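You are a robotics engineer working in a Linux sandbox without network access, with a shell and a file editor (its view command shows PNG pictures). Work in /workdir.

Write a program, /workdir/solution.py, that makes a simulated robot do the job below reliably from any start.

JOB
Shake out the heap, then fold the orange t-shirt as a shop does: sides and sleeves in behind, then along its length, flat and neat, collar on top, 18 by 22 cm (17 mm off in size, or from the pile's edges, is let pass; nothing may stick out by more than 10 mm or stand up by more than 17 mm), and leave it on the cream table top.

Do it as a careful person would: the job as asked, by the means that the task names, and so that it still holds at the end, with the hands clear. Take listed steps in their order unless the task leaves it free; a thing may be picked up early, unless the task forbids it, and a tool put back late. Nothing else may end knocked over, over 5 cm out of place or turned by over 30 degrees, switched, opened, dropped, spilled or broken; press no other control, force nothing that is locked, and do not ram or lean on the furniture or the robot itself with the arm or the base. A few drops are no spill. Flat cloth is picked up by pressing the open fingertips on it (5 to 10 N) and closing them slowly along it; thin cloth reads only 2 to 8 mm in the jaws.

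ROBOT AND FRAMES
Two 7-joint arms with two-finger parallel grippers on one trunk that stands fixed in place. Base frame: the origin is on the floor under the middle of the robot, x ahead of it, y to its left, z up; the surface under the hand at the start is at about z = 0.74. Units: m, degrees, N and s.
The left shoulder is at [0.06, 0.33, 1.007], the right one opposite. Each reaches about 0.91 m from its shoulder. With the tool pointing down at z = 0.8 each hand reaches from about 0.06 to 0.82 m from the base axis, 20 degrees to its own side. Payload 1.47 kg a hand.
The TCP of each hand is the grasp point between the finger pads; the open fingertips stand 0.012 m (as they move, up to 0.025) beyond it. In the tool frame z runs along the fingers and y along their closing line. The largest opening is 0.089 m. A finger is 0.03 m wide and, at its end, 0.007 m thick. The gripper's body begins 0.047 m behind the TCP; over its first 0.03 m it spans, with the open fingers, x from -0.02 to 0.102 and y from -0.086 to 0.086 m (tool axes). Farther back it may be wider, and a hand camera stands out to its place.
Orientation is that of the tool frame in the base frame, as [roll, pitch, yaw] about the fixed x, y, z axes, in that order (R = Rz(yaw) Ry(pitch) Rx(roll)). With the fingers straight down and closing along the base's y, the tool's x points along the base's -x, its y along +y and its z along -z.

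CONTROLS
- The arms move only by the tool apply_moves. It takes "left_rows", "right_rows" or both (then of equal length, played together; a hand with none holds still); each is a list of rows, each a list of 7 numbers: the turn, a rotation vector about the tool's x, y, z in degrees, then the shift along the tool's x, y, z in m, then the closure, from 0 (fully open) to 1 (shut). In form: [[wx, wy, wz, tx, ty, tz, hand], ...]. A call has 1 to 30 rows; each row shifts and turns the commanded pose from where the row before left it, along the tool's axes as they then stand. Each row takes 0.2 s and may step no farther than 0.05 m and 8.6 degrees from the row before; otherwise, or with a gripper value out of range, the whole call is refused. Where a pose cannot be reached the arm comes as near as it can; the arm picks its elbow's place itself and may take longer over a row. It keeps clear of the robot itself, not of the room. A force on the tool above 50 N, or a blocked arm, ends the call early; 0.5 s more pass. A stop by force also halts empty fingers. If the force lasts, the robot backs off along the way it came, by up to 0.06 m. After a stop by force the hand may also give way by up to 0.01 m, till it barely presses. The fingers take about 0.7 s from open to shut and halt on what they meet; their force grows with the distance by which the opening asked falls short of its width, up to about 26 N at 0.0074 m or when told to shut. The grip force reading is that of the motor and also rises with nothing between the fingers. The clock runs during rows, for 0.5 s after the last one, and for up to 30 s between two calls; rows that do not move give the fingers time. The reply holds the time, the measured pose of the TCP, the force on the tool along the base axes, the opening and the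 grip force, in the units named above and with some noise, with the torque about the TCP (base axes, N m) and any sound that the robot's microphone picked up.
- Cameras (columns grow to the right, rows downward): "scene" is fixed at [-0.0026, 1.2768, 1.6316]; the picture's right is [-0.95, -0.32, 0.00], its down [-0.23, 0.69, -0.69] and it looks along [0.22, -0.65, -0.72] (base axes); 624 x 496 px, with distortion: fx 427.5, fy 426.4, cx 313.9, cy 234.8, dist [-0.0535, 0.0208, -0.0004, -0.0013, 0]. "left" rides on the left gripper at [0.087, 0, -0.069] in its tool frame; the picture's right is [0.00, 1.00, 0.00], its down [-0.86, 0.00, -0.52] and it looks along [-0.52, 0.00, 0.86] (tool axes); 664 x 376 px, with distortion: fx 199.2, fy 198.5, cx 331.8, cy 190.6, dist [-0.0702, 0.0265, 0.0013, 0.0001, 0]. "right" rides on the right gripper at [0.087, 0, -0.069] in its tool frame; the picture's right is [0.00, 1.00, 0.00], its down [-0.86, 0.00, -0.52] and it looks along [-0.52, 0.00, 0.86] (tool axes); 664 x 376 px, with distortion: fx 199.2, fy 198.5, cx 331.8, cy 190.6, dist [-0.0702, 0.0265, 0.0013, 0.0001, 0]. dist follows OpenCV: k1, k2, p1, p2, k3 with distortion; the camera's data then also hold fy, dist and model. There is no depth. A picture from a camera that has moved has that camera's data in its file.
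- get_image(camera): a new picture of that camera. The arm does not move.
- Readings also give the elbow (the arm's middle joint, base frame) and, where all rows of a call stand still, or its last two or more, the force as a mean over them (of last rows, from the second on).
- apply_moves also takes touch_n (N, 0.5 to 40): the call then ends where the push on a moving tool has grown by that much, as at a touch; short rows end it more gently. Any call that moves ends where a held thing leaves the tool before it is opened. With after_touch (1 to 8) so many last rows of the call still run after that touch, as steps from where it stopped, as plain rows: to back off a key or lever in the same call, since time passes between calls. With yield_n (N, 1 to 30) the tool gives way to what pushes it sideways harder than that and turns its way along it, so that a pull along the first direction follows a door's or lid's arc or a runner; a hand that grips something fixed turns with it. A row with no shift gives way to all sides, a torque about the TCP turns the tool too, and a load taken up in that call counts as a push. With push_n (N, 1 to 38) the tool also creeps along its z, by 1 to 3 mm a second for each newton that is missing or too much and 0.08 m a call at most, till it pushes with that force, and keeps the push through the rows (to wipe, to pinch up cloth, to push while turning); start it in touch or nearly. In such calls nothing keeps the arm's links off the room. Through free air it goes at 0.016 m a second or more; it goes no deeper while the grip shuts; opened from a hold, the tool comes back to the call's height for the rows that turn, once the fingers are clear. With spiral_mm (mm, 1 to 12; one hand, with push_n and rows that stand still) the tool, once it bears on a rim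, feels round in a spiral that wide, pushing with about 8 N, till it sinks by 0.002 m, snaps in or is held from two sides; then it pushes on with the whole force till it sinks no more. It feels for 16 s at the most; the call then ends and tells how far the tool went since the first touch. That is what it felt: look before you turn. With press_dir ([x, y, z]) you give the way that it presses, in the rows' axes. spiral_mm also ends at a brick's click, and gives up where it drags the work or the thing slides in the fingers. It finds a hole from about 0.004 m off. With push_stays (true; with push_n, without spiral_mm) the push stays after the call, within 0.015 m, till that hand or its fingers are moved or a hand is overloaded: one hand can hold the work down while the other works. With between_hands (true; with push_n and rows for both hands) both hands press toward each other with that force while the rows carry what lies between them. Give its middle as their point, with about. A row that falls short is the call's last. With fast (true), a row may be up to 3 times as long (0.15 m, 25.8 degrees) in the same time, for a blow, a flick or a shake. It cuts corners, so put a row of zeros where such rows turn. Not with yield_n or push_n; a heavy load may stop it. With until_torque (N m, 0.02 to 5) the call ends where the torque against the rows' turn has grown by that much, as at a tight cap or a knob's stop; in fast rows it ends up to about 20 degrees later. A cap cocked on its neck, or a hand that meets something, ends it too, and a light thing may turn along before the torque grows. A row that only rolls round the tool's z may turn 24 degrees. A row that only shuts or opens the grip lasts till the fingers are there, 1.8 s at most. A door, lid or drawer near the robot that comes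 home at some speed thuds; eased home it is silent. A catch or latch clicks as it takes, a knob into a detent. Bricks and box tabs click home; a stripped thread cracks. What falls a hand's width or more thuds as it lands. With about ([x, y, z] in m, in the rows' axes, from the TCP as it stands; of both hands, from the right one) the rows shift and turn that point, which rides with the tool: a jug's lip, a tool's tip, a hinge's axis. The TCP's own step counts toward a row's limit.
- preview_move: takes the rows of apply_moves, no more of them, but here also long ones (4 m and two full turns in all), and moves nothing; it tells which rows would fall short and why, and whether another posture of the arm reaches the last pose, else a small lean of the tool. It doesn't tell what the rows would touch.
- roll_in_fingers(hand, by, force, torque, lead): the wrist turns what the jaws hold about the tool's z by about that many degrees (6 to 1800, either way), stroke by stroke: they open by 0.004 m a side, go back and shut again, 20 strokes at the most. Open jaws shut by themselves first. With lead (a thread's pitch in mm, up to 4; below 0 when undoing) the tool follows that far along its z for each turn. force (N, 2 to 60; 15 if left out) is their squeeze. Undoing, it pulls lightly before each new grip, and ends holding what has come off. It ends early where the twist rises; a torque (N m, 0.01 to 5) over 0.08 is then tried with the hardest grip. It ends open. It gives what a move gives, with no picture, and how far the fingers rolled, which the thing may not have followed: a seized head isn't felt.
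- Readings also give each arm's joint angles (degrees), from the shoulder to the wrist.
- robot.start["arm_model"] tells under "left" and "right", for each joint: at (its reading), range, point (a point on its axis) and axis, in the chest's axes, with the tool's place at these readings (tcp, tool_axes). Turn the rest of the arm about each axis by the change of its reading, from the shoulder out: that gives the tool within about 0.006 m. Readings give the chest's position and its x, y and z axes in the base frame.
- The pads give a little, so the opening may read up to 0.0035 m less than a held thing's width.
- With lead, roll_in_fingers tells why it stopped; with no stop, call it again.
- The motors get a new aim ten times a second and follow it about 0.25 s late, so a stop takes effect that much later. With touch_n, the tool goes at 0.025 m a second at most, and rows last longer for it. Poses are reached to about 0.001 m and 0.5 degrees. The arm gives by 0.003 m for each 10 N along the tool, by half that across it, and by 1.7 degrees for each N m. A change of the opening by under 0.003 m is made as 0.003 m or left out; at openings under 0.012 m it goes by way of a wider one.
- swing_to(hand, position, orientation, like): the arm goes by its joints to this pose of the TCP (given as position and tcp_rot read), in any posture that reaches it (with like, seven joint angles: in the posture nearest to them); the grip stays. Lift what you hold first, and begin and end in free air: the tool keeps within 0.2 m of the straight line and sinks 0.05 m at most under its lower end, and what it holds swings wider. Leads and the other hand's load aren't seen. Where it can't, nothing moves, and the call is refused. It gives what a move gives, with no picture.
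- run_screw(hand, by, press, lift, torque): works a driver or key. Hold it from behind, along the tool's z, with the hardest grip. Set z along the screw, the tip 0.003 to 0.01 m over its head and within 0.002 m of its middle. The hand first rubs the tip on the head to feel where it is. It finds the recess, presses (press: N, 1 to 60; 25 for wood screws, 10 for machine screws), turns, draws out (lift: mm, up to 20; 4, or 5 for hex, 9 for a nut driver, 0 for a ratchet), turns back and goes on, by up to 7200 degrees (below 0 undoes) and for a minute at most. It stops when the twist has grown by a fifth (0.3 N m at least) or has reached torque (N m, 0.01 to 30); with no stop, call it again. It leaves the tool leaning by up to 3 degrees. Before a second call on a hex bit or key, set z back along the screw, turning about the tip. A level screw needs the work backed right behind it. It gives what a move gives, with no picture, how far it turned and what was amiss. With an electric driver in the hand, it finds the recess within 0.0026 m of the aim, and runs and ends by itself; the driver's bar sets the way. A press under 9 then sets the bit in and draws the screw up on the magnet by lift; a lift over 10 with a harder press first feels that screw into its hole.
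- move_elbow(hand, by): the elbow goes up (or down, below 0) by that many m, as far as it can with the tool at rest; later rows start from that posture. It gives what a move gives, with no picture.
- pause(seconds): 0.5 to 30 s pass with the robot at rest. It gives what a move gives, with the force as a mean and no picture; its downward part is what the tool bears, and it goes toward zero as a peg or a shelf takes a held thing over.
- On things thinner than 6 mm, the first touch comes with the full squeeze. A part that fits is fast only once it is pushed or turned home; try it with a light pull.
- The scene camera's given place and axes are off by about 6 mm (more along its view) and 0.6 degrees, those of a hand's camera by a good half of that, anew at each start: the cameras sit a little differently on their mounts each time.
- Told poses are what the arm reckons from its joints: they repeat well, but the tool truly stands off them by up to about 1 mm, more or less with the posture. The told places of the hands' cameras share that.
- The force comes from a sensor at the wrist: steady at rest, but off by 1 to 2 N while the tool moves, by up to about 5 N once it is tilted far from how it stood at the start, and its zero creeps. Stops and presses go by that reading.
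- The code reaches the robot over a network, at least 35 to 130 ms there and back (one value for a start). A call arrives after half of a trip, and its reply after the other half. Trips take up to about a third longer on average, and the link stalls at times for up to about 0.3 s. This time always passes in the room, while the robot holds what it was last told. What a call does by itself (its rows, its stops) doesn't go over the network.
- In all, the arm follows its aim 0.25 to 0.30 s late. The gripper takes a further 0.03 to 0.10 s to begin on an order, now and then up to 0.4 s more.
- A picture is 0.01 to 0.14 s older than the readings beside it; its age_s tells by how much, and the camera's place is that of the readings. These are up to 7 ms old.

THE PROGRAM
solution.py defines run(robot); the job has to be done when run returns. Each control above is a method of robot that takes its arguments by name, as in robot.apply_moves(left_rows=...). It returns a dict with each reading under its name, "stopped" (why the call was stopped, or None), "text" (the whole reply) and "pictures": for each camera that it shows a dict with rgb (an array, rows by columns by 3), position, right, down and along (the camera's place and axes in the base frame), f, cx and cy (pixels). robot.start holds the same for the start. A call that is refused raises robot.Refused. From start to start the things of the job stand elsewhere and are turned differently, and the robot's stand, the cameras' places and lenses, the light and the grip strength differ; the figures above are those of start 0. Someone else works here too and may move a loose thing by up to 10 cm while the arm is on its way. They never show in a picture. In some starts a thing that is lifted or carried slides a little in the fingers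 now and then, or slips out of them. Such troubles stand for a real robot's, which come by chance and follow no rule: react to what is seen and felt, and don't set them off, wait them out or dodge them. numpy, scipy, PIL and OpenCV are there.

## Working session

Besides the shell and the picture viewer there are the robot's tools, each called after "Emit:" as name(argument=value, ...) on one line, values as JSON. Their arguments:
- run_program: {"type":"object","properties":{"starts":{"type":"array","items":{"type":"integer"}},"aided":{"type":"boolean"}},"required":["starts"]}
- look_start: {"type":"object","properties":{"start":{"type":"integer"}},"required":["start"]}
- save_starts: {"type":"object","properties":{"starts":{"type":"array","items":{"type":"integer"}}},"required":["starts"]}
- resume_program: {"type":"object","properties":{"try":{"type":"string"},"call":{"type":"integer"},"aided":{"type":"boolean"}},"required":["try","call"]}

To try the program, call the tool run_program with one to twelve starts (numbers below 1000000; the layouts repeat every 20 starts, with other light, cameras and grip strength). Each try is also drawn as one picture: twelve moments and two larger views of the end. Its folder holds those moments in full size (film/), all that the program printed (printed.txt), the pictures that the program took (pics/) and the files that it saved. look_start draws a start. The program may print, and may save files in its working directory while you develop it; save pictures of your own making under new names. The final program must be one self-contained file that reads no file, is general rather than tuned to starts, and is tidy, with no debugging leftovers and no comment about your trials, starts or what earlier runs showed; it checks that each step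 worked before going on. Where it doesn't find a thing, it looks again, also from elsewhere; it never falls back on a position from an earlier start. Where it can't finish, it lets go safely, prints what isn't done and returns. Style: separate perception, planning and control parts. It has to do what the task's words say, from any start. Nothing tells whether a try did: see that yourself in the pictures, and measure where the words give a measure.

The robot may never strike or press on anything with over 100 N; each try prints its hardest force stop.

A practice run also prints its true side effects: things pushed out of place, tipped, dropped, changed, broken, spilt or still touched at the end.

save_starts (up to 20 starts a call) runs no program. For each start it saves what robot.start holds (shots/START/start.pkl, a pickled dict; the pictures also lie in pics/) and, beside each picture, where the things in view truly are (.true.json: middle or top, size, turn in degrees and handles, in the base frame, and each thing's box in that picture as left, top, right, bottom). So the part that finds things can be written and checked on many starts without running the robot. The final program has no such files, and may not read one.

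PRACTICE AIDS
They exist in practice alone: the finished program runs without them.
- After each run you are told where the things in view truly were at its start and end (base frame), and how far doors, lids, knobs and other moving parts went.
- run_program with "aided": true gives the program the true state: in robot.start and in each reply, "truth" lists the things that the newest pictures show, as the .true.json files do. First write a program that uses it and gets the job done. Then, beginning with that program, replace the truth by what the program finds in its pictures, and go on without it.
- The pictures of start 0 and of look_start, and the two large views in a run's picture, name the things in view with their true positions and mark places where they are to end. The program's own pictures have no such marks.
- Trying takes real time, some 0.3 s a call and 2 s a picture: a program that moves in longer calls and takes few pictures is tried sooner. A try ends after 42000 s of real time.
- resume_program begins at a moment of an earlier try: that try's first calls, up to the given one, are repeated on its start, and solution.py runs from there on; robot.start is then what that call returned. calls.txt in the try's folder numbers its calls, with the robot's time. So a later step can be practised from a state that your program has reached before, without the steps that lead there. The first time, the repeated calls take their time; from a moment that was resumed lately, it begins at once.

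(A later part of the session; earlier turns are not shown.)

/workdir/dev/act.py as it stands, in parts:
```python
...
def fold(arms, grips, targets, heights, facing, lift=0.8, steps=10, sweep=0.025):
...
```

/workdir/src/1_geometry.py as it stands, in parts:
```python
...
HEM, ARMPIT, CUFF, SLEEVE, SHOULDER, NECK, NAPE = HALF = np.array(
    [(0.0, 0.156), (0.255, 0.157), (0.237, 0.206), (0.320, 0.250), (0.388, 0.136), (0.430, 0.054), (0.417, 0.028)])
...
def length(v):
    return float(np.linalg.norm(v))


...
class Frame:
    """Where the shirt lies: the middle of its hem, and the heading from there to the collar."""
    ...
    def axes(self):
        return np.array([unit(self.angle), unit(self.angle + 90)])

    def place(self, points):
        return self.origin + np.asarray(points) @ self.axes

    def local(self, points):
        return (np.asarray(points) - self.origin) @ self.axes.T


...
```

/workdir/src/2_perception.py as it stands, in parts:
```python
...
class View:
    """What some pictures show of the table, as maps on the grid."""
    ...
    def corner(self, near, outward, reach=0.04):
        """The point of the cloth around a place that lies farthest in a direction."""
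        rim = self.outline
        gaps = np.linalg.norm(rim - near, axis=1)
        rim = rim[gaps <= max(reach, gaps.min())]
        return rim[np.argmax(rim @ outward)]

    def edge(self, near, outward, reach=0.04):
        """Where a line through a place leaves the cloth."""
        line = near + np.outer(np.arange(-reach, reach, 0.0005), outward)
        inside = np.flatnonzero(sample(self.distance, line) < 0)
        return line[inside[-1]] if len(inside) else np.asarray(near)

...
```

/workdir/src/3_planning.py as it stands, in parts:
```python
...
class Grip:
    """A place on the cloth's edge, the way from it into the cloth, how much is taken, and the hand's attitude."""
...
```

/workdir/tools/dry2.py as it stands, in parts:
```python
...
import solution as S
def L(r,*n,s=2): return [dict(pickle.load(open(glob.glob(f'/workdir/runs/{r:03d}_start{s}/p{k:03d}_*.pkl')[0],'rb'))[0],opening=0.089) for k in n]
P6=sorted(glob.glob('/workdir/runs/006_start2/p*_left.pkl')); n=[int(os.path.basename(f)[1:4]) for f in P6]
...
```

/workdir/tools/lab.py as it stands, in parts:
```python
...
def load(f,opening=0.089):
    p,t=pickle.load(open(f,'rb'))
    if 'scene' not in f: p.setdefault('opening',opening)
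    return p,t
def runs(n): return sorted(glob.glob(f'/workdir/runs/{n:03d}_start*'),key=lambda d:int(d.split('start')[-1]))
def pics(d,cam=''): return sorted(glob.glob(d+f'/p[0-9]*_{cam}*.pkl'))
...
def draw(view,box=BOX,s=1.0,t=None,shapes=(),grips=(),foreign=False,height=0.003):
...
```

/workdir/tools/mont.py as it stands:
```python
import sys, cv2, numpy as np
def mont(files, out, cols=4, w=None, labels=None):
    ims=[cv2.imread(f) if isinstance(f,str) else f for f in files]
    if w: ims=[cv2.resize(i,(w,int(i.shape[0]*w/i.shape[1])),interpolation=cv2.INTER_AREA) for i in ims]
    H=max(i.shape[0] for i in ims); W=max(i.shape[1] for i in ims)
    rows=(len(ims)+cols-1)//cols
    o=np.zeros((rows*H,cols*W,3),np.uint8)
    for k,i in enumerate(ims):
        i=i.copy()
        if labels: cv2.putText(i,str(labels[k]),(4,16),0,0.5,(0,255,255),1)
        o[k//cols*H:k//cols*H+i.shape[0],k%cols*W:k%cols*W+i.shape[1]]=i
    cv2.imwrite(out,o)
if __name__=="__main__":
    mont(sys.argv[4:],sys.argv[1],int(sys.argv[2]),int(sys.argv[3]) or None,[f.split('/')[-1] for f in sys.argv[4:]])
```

View /workdir/tmp/a.png

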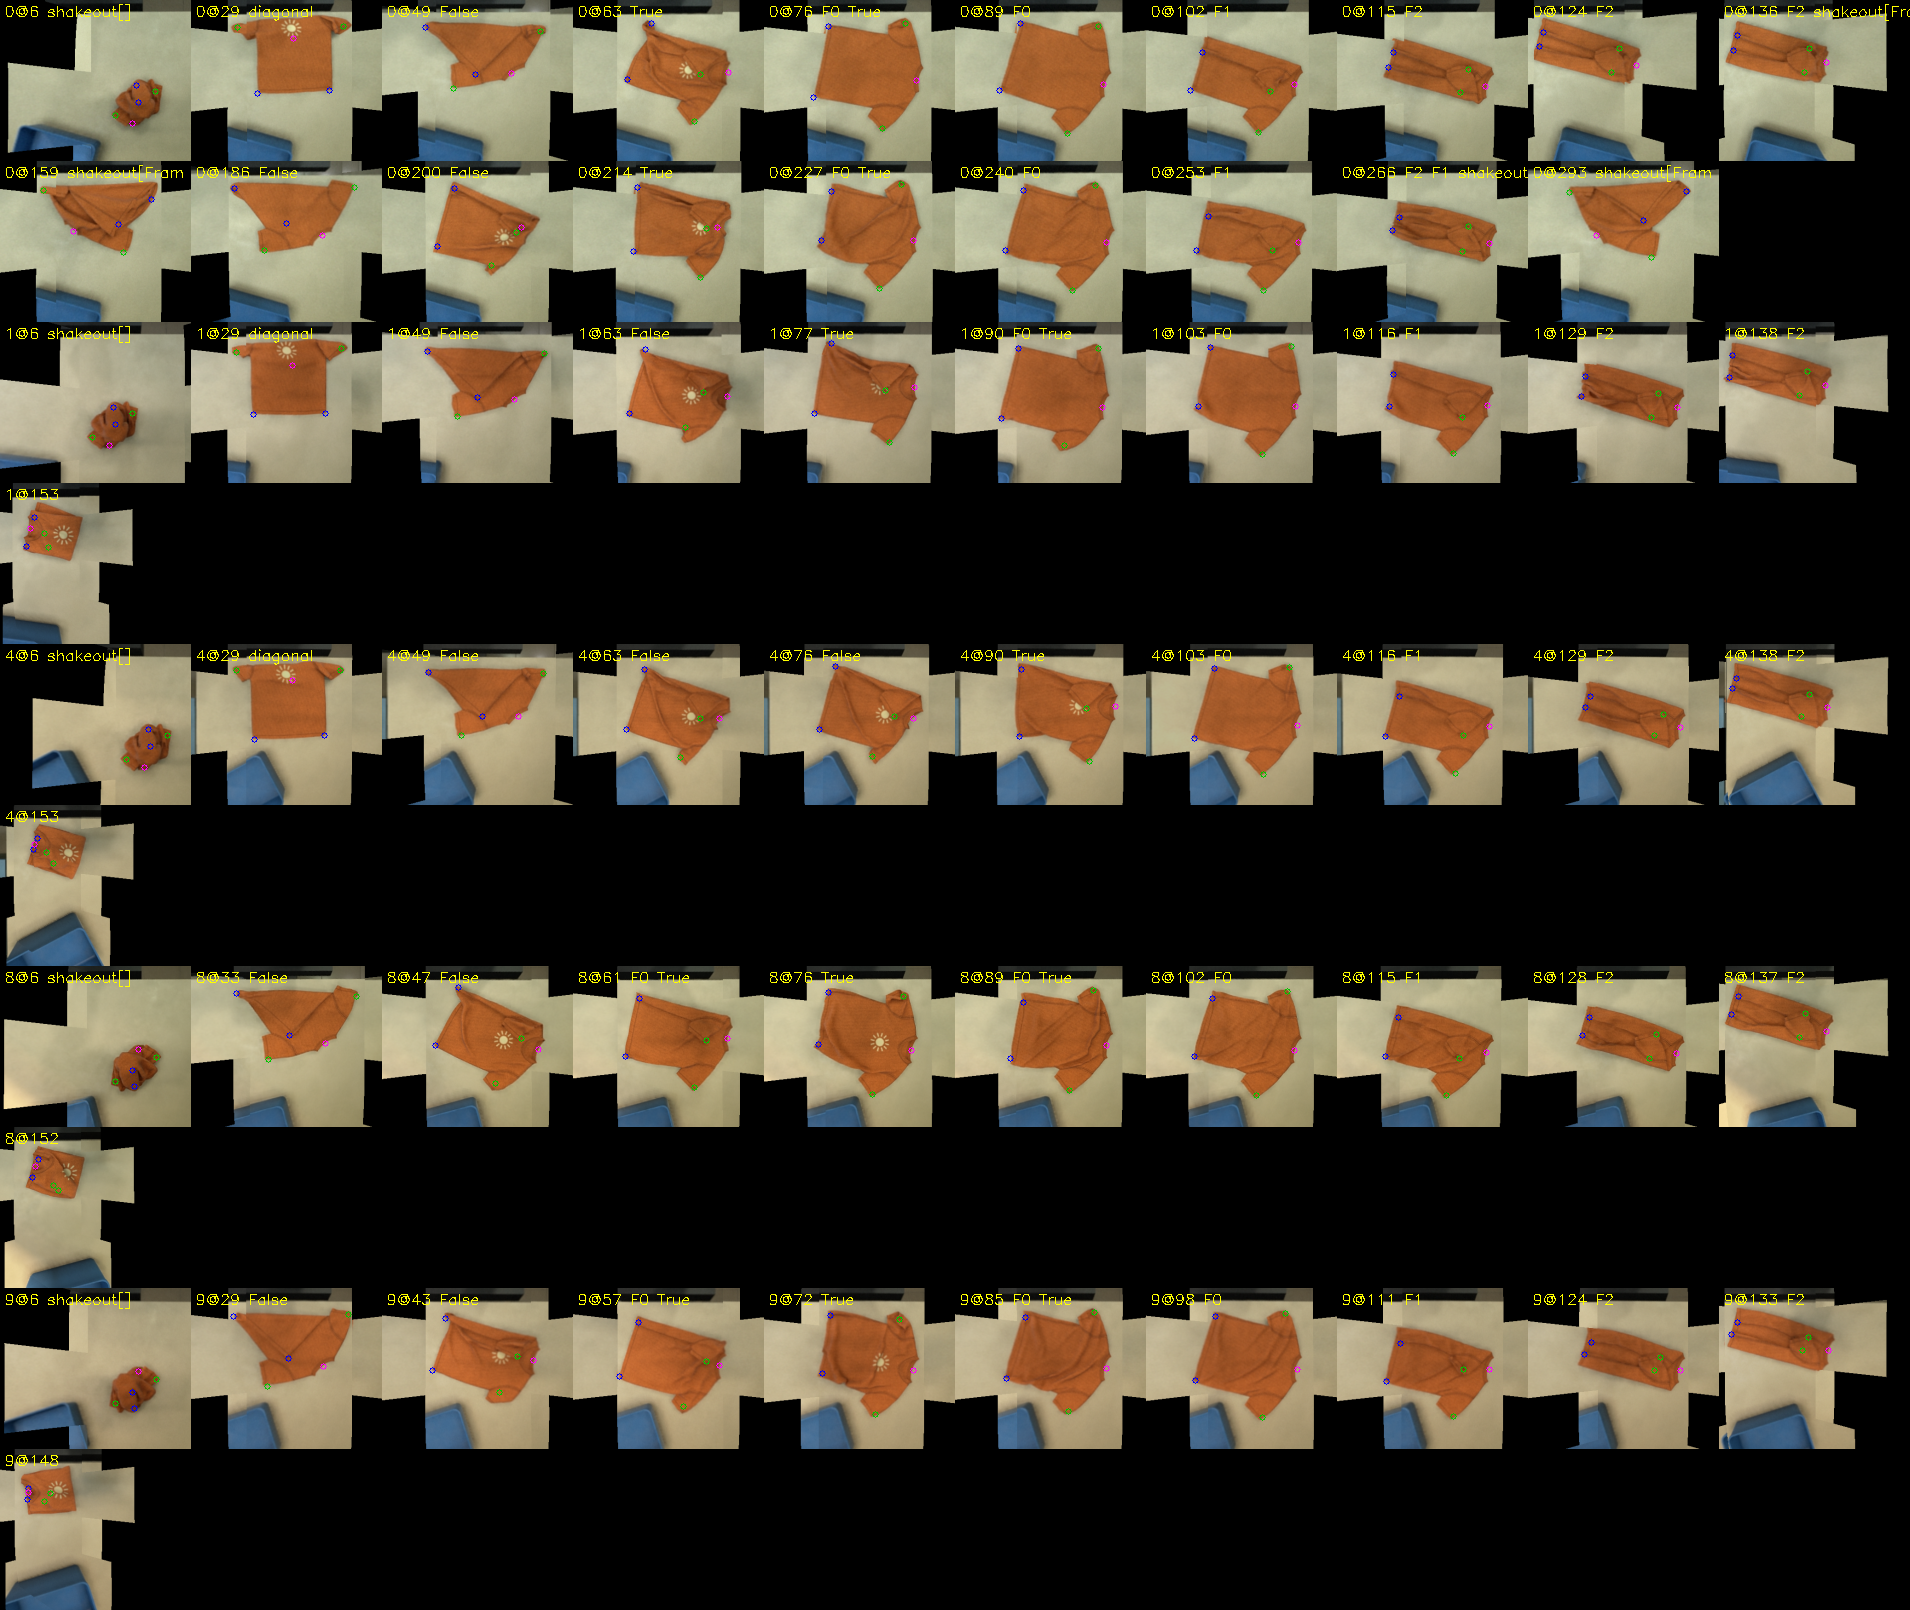

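```bash
cd /workdir && ls runs | sed 's/_start.*//' | uniq -c | tr '\n' ' '; cat > tmp/old.py <<'E'
exec(open('/workdir/tools/lab.py').read())
ims=[];lab=[]
for n in map(int,sys.argv[1:]):
  for d in runs(n)[:12]:
    fs=pics(d,'left')
    prev=None
    for f in fs:
        try: p,t=load(f)
        except Exception as e: continue
        if p['position'][2]<1.1: continue
        k=int(os.path.basename(f)[1:4])
        if prev is not None and k-prev<=2: prev=k; continue
        prev=k
        class V: pictures=[p]
        ims.append(draw(V,box=(0.14,0.84,-0.15,0.68),s=0.42,t=t)); lab.append(f"{n}/{d.split('start')[-1]}@{k}")
mont(ims,'/workdir/tmp/a.png',11,None,lab); print(len(ims))
E
python3 tmp/old.py 3 4 5 6 7 8 9 10 11 12 13 14
```

```text
      1 002       1 003      12 004       1 005      12 006       1 007       1 008       1 009       1 010       1 011       1 012       1 013       1 014       1 015       1 016       1 017       1 018       1 019       1 020       1 021       1 022       1 023       1 024      12 025       6 026       1 027 49
```

View /workdir/tmp/a.png

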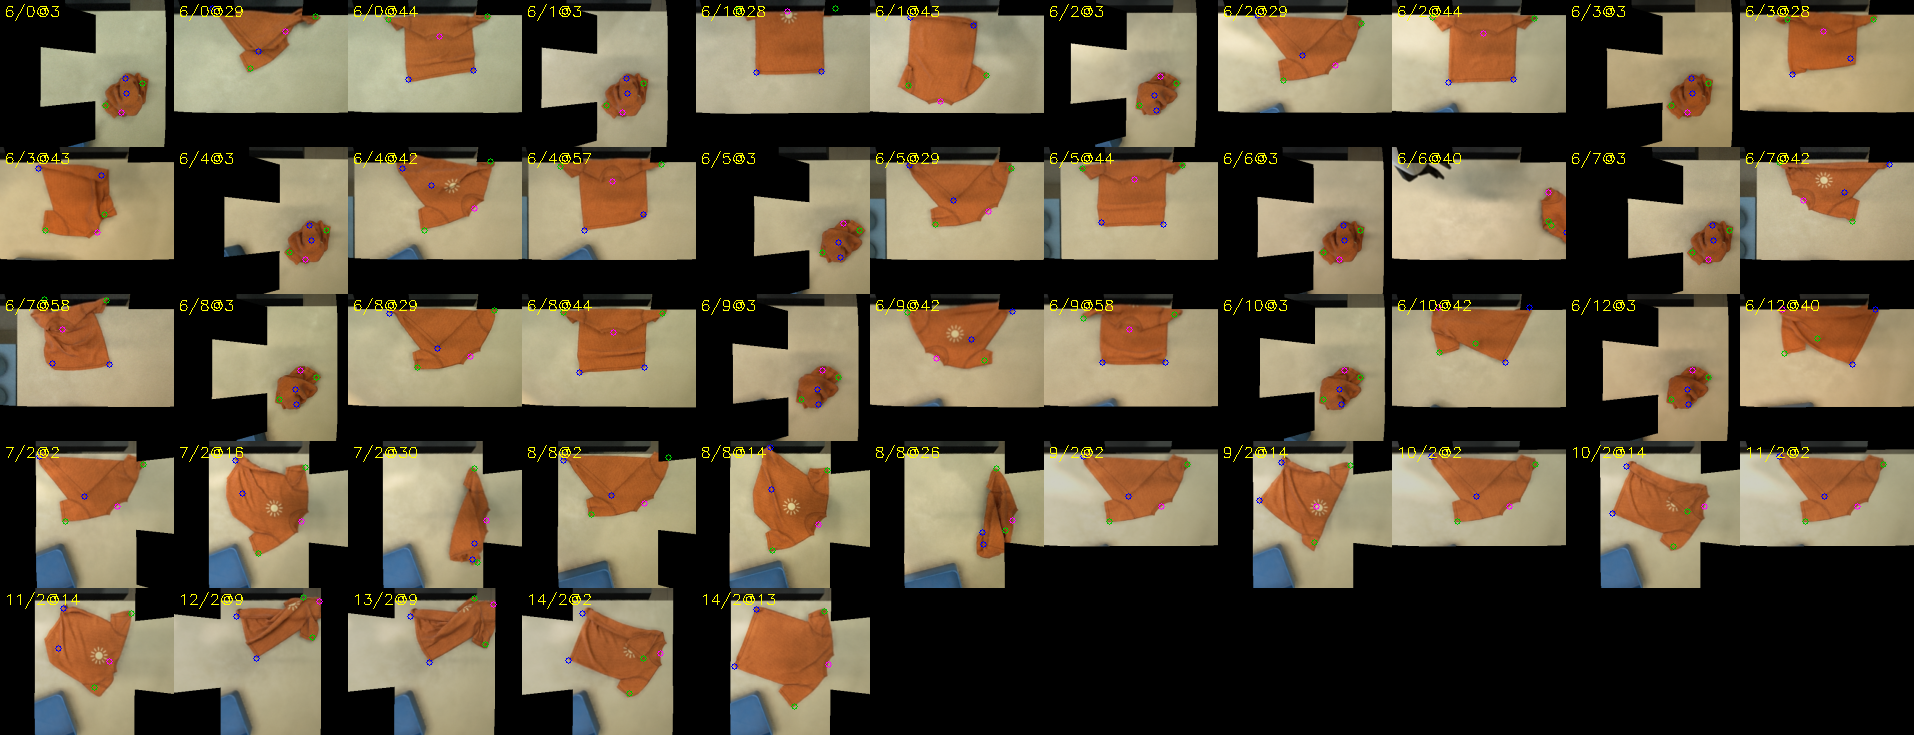

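```bash
cd /workdir && cat > tmp/sl.py <<'E'
exec(open('/workdir/tools/lab.py').read())
import re
ims=[];lab=[]
for d in runs(25):
    no=d.split('start')[-1]; lines=open(d+'/log.txt').read().split('\n'); last=[]; pend=None
    for i,l in enumerate(lines):
        m=re.match(r'(\d+) pic left',l)
        if m: last.append(int(m[1]))
        if l.startswith('## state') and pend:
            L=[load(d+f'/p{k:03d}_left.pkl') for k in last[-2:]]; v=View([x[0] for x in L]); t=L[-1][1]
            ims+= [pend[0],draw(v,box=(0.14,0.84,-0.1,0.62),s=0.62,t=t)]; lab+=[pend[1],f"->{last[-1]} top{t['top_z']} A{v.area:.3f}"]; pend=None
        if l.startswith('## side lay True'):
            L=[load(d+f'/p{k:03d}_left.pkl') for k in last[-2:]]; v=View([x[0] for x in L]); t=L[-1][1]
            ap=[x for x in lines[i+1:i+12] if ' apply ' in x]
            if len(ap)<4 or any('mishap' in x for x in lines[i+1:i+7]): continue
            P=[np.array(eval(s)) for s in re.findall(r'[lr](\[[^\]]*\]) F',ap[2])]
            oc=np.array(t['own_corners'])[:,:2]
            a=oc[np.argmin(np.linalg.norm(oc-P[0][:2],axis=1))]; b=oc[np.argmin(np.linalg.norm(oc-P[1][:2],axis=1))]
            pend=(draw(v,box=(0.14,0.84,-0.1,0.62),s=0.62,t=t,grips=[Grip(p[:2],np.array([1.,0]),0.004) for p in P]),f"{no}@{last[-1]} d{length(P[0]-P[1]):.3f} c{length(a-b):.3f}")
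mont(ims,'/workdir/tmp/a.png',8,None,lab); print(len(ims))
E
python3 tmp/sl.py
```

```text
44
```

View /workdir/tmp/a.png

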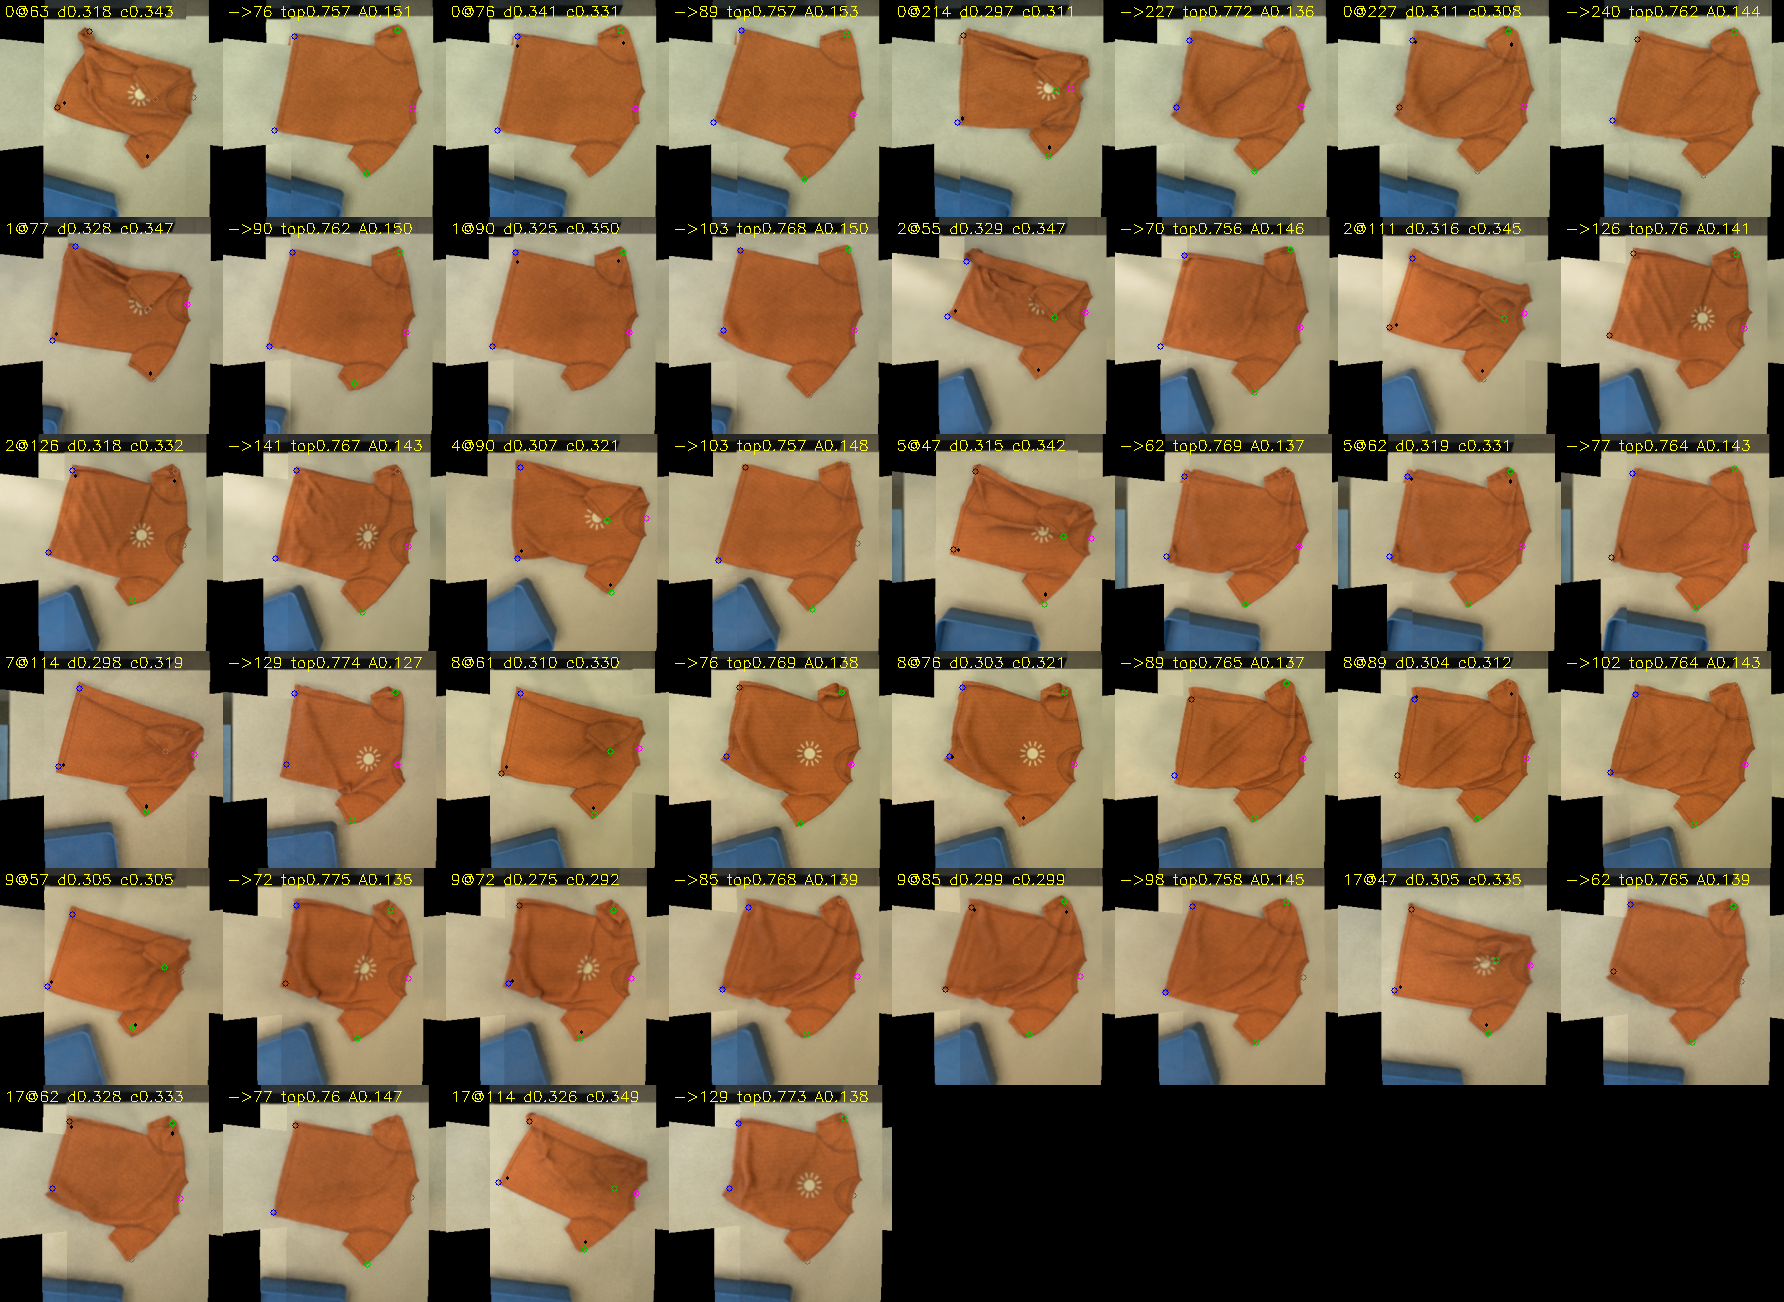

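```bash
cd /workdir && cat > tmp/o2.py <<'E'
exec(open('/workdir/tools/lab.py').read())
ims=[];lab=[]
for r,s,k in ((6,1,28),(6,1,43),(6,3,28),(6,3,43),(25,0,29),(25,1,29),(25,4,29),(25,3,29)):
    f=glob.glob(f'/workdir/runs/{r:03d}_start{s}/p{k:03d}_*.pkl')[0]; p,t=load(f)
    class V: pictures=[p]
    if r==25: V.pictures=[p,load(f.replace('029','027'))[0]]
    ims.append(draw(V,box=(0.14,0.8,-0.1,0.66),s=1.2,t=t)); lab.append(f"{r}/{s}@{k} {t['top_z']}")
mont(ims,'/workdir/tmp/a.png',4,None,lab)
E
python3 tmp/o2.py; cat dev/exp3.py; sed -n 25,45p runs/006_start1/log.txt | cut -c1-200
```

```text
def run(robot):
    log = open('log.txt', 'w'); sys.stdout = log
    a = Arms(robot)
    def J(h='left'): print('      joints', a.last[h+'_joint angles'], a.last[h+'_elbow'], a.last[h+'_width'])
    def raw(rows, **kw): a.call('apply_moves', left_rows=rows, **kw); J()
    print('pure roll'); J()
    raw([[0, 0, 22, 0, 0, 0, 0]]*8)
    print('grip rows: still'); raw([[0, 0, 0, 0, 0, 0, c] for c in (.3, .4, .5, .6)])
    print('grip rows: 1.2mm'); raw([[0, 0, 0, 0.0012, 0, 0, c] for c in (.5, .4, .3, .2)])
    print('grip rows: 2.2mm'); raw([[0, 0, 0, 0.0022, 0, 0, c] for c in (.3, .4, .5, .6)])
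    print('grip rows: 3.2mm'); raw([[0, 0, 0, -0.0032, 0, 0, c] for c in (.5, .4, .3, .2)])
    print('grip rows: 0.6deg'); raw([[0, 0, 0.6, 0, 0, 0, c] for c in (.3, .4, .5, .6)])
    print('grip rows: 1.2deg'); raw([[0, 0, -1.2, 0, 0, 0, c] for c in (.5, .4, .3, .2)])
    print('grip rows: 2.2deg'); raw([[0, 0, 2.2, 0, 0, 0, c] for c in (.3, .4, .5, .6)])
    print('one row'); raw([[0, 0, 0, 0, 0, 0, 1]]); raw([[0, 0, 0, 0, 0, 0, 0]])
    print('swing')
    a.call('swing_to', hand='left', position=[0.4, 0.7, 0.85], orientation=[180, 0, 90], like=[-47, 10, 0, 110, 0, 50, 40]); J(); print(a.last['text'])
    a.call('swing_to', hand='right', position=[0.35, -0.1, 1.0], orientation=[180, 0, 0], like=[38, 0, 0, 110, 0, 50, 40]); J('right')
    a = Arms(type('R', (), dict(start=a.last, apply_moves=staticmethod(robot.apply_moves), get_image=staticmethod(robot.get_image), preview_move=staticmethod(robot.preview_move)))())
    for w in (0.089, 0.06, 0.04, 0.0):
        a.go(dict(left=dict(z=TABLE+ext(w)+0.008, w=w), n=4))
        a.go(dict(left=dict(by=[0, 0, -0.015]), n=3), touch_n=3); print('   w', w, 'table', a.last['left_position'][2]-ext(w)+a.last['left_force'][2]*0.0003)
        a.go(dict(left=dict(by=[0, 0, 0.02])))
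    print('pinch on bare table')
    a.go(dict(left=dict(z=TABLE+ext(0.04)+0.002, w=0.04), n=2))
    raw([[0, 0, 0, 0, 0, 0, .55], [0, 0, 0, 0, 0, 0, .55], [0, 0, 0, 0, 0, 0, 1]], push_n=7); print(a.last['text'])
    a.state['left'][:3] = a.pose('left')[0]
    a.go(dict(left=dict(z=1.2, w=0)))
    print('shake')
    raw([[0, 0, 0, 0, 0, 0.14*s, 1] for s in (1, -1, 1, -1)], fast=True)
    raw([[0, 0, 0, 0, 0, 0.14*s, 1] for s in (1, 0, -1, 0, 1, 0, -1, 0)], fast=True)
    raw([[0, 0, 0, 0, 0, 0.14*s, 1] for s in (1,)], fast=True)
    raw([[0, 0, 0, 0.14*s, 0, 0, 1] for s in (1, -1, -1, 1)], fast=True)
    print(robot.preview_move(right_rows=[[0, 0, 0, 0.5, 0, 0, 0]])['text'])
    log.flush()
21 apply 1r 27/0.7 t35.1 l[0.421, 0.497, 1.201] F[-0.3, -1.2, -0.5] w2.3 
22 pic scene [[0.423, 0.15, 0.869], [0.411, 0.449, 0.881], [0.431, 0.496, 1.177], [0.41, 0.051, 1.191]] [0.373, 0.277, 1.082] 1.191 0.2
23 apply 8r 170/4.9 t40.0 l[0.42, 0.496, 1.2] F[-0.3, -1.2, -0.2] w2.3 r[0.419, 0.052, 1.196] F[0.0, 0.5, -0.3] w3.9 
24 pic scene [[0.411, 0.149, 0.868], [0.392, 0.449, 0.881], [0.431, 0.495, 1.176], [0.41, 0.05, 1.189]] [0.383, 0.277, 1.075] 1.191 0.2
25 apply 26r 237/6.7 t46.7 l[0.224, 0.527, 0.897] F[-0.4, 0.3, 0.0] w44.7 r[0.225, 0.023, 0.893] F[0.0, 0.0, 0.1] w45.2 
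26 apply 3r 22/1.3 t48.0 r[0.299, -0.251, 1.05] F[0.2, -0.4, -0.1] w88.4 
27 apply 5r 6/1.7 t49.7 l[0.38, 0.301, 1.16] F[-0.2, 0.0, -0.1] w88.4 
28 pic left [[0.485, 0.138, 0.752], [0.476, 0.446, 0.743], [0.176, 0.511, 0.676], [0.183, 0.05, 0.694]] [0.191, 0.284, 0.609] 0.755 0.69
29 pic scene [[0.485, 0.138, 0.752], [0.476, 0.446, 0.743], [0.176, 0.511, 0.676], [0.183, 0.05, 0.694]] [0.191, 0.284, 0.609] 0.755 0.69
pair [array([0.485, 0.138]), array([0.476, 0.446])]
30 apply 4r 7/2.4 t52.1 l[0.471, 0.428, 0.9] F[-0.2, 0.0, -0.1] w49.9 
31 apply 5r 7/2.1 t54.2 l[0.47, 0.429, 0.9] F[-0.5, 0.0, 0.0] w49.9 r[0.478, 0.155, 0.899] F[-0.1, 0.1, 0.1] w50.4 
32 apply 3r 31/2.0 t56.2 l[0.469, 0.429, 0.767] F[-0.3, -0.1, -0.1] w49.9 r[0.479, 0.154, 0.768] F[0.1, -0.2, 0.2] w50.4 
33 apply 8r 73/2.1 t58.3 l[0.472, 0.429, 0.767] F[-1.4, 0.1, 6.5] w3.1 r[0.478, 0.156, 0.768] F[-1.4, -1.2, 7.6] w3.6 
34 apply 11r 109/2.8 t61.1 l[0.418, 0.316, 1.196] F[-0.3, 0.5, -0.5] w3.1 r[0.421, 0.049, 1.194] F[0.5, -0.1, -0.6] w3.6 
35 apply 5r 66/2.0 t63.1 l[0.419, 0.339, 1.196] F[-0.3, -1.5, -0.5] w3.1 stopped in row 1 (left hand): the force on the tool changed by as much
span 0.29040833321376985
36 apply 1r 27/0.7 t63.8 l[0.419, 0.328, 1.196] F[-0.4, -0.7, -0.5] w3.1 
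37 pic scene [[0.421, 0.031, 1.177], [0.419, 0.346, 1.178], [0.401, 0.362, 0.835], [0.46, 0.024, 0.842]] [0.424, 0.187, 0.772] 1.189 0.12
38 apply 8r 139/4.0 t67.8 l[0.419, 0.327, 1.197] F[-0.4, -0.4, -0.1] w3.1 r[0.421, 0.049, 1.194] F[0.1, -0.5, -0.3] w3.6 
39 pic scene [[0.426, 0.033, 1.175], [0.419, 0.345, 1.178], [0.475, 0.363, 0.84], [0.502, 0.133, 0.853]] [0.483, 0.18, 0.778] 1.19 0.18
```

View /workdir/tmp/a.png

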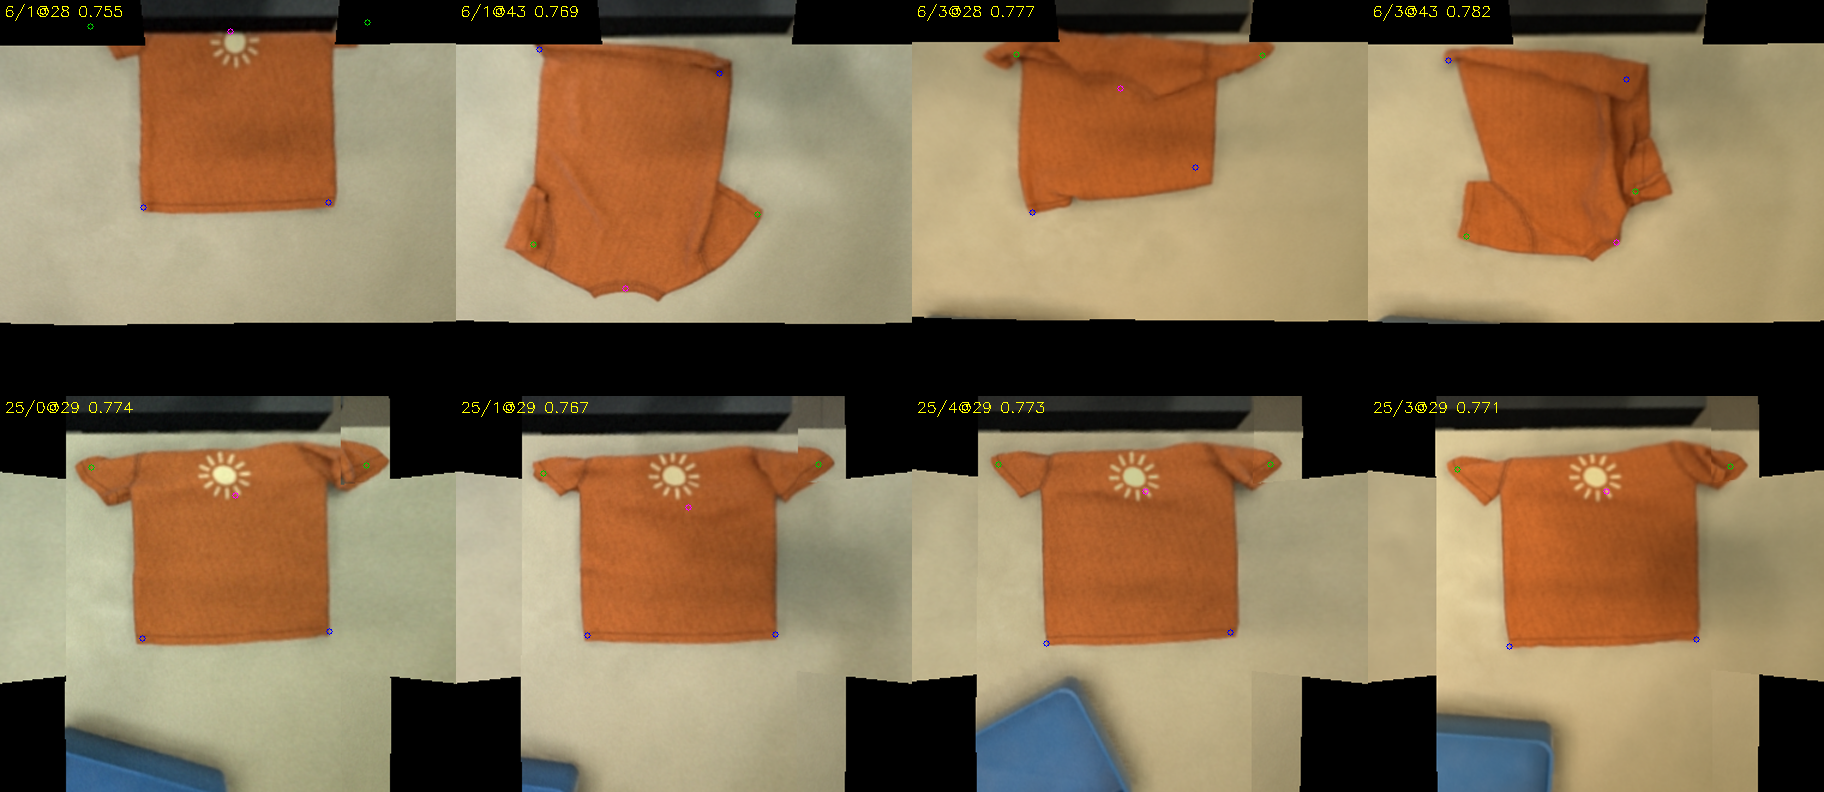

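```bash
cd /workdir && cat > tools/crease.py <<'E'
"""Where the creases fell, in the frame fitted before the fold."""
exec(open('/workdir/tools/lab.py').read())
import re
for d in runs(int(sys.argv[1])):
    lines=open(d+'/log.txt').read().split('\n'); last=[]; f0=None; pend=None
    for i,l in enumerate(lines):
        m=re.match(r'(\d+) pic left',l)
        if m: last.append(int(m[1]))
        if l.startswith('## state'):
            L=[load(d+f'/p{k:03d}_left.pkl') for k in last[-2:]]; v=View([x[0] for x in L],0.005); t=L[-1][1]
            if pend in (0,1):
                A=(0.015,0.1,0.2,0.3,0.37,0.40)
                nk=[f0.local(v.corner(f0.place(NECK*[1,s]),f0.axes[0],0.02)) for s in (1,-1)]
                print(d.split('start')[-1],last[-1],'fold',pend+1,*[[round(1000*f0.local(v.edge(f0.place([a,s*0.09]),s*f0.axes[1]))[1]) for a in A] for s in (1,-1)[:pend+1]],'necks',np.round(1000*np.array(nk)).astype(int).tolist(),'own',np.round(1000*f0.local(np.array(t['own_corners'])[:,:2])).astype(int).tolist() if t else '')
            pend=None
        m=re.match(r'## fold\? (\d) Frame\(origin=array\((\[.*?\])\), angle=(\S+)\) \S+ True',l)
        if m:
            pend=int(m[1])
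            if pend==0: f0=Frame(np.array(eval(m[2])),float(m[3]))
E
python3 tools/crease.py 25
cat > tmp/m.py <<'E'
exec(open('/workdir/tools/lab.py').read())
ims=[];lab=[]
for s,k in ((1,145),(4,145),(8,144),(9,140)):
    for kk in (k,k+1):
        f=glob.glob(f'/workdir/runs/025_start{s}/p{kk:03d}_*.pkl')[0]; p,t=load(f); ims.append(p['rgb'][...,::-1].copy()); lab.append(f'{s}@{kk}')
mont(ims,'/workdir/tmp/a.png',2,None,lab)
E
python3 tmp/m.py
```

```text
0 102 fold 1 [86, 86, 85, 85, 83, 81] necks [[427, 59], [430, -40]] own [[-5, -150], [-3, 25], [330, -55], [329, -240]]
0 115 fold 2 [79, 84, 84, 82, 78, 75] [-96, -98, -92, -91, -88, -83] necks [[430, 43], [430, -49]] own [[-4, -45], [-4, 22], [328, -62], [330, 47]]
0 253 fold 1 [77, 84, 91, 92, 87, 83] necks [[428, 55], [429, -42]] own [[-2, -138], [14, 20], [318, -58], [321, -234]]
0 266 fold 2 [75, 83, 90, 87, 83, 80] [-71, -87, -87, -87, -85, -84] necks [[428, 48], [428, -53]] own [[-1, -44], [15, 17], [315, -61], [314, 50]]
1 116 fold 1 [82, 82, 82, 81, 80, 82] necks [[427, 56], [431, -45]] own [[7, -108], [-7, 28], [329, -74], [330, -236]]
1 129 fold 2 [76, 84, 84, 79, 74, 72] [-80, -89, -96, -101, -103, -99] necks [[429, 50], [428, -58]] own [[2, -67], [-2, 24], [318, -75], [325, 32]]
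4 116 fold 1 [93, 93, 89, 85, 78, 77] necks [[433, 49], [433, -50]] own [[-4, -155], [12, 31], [325, -65], [328, -235]]
4 129 fold 2 [92, 93, 89, 85, 78, 76] [-83, -86, -91, -94, -99, -99] necks [[433, 47], [432, -54]] own [[4, -23], [11, 28], [324, -68], [337, 33]]
8 115 fold 1 [80, 86, 88, 83, 76, 73] necks [[434, 46], [427, -60]] own [[4, -144], [12, 34], [317, -64], [305, -234]]
8 128 fold 2 [78, 84, 86, 79, 71, 68] [-96, -95, -93, -97, -96, -96] necks [[434, 40], [428, -64]] own [[5, -49], [12, 33], [315, -66], [313, 44]]
9 111 fold 1 [90, 99, 98, 89, 84, 85] necks [[426, 62], [429, -45]] own [[-2, -150], [16, 26], [310, -18], [321, -227]]
9 124 fold 2 [88, 99, 98, 89, 82, 83] [-84, -88, -88, -89, -91, -90] necks [[428, 56], [428, -49]] own [[-1, -29], [14, 26], [309, -22], [322, 38]]
```

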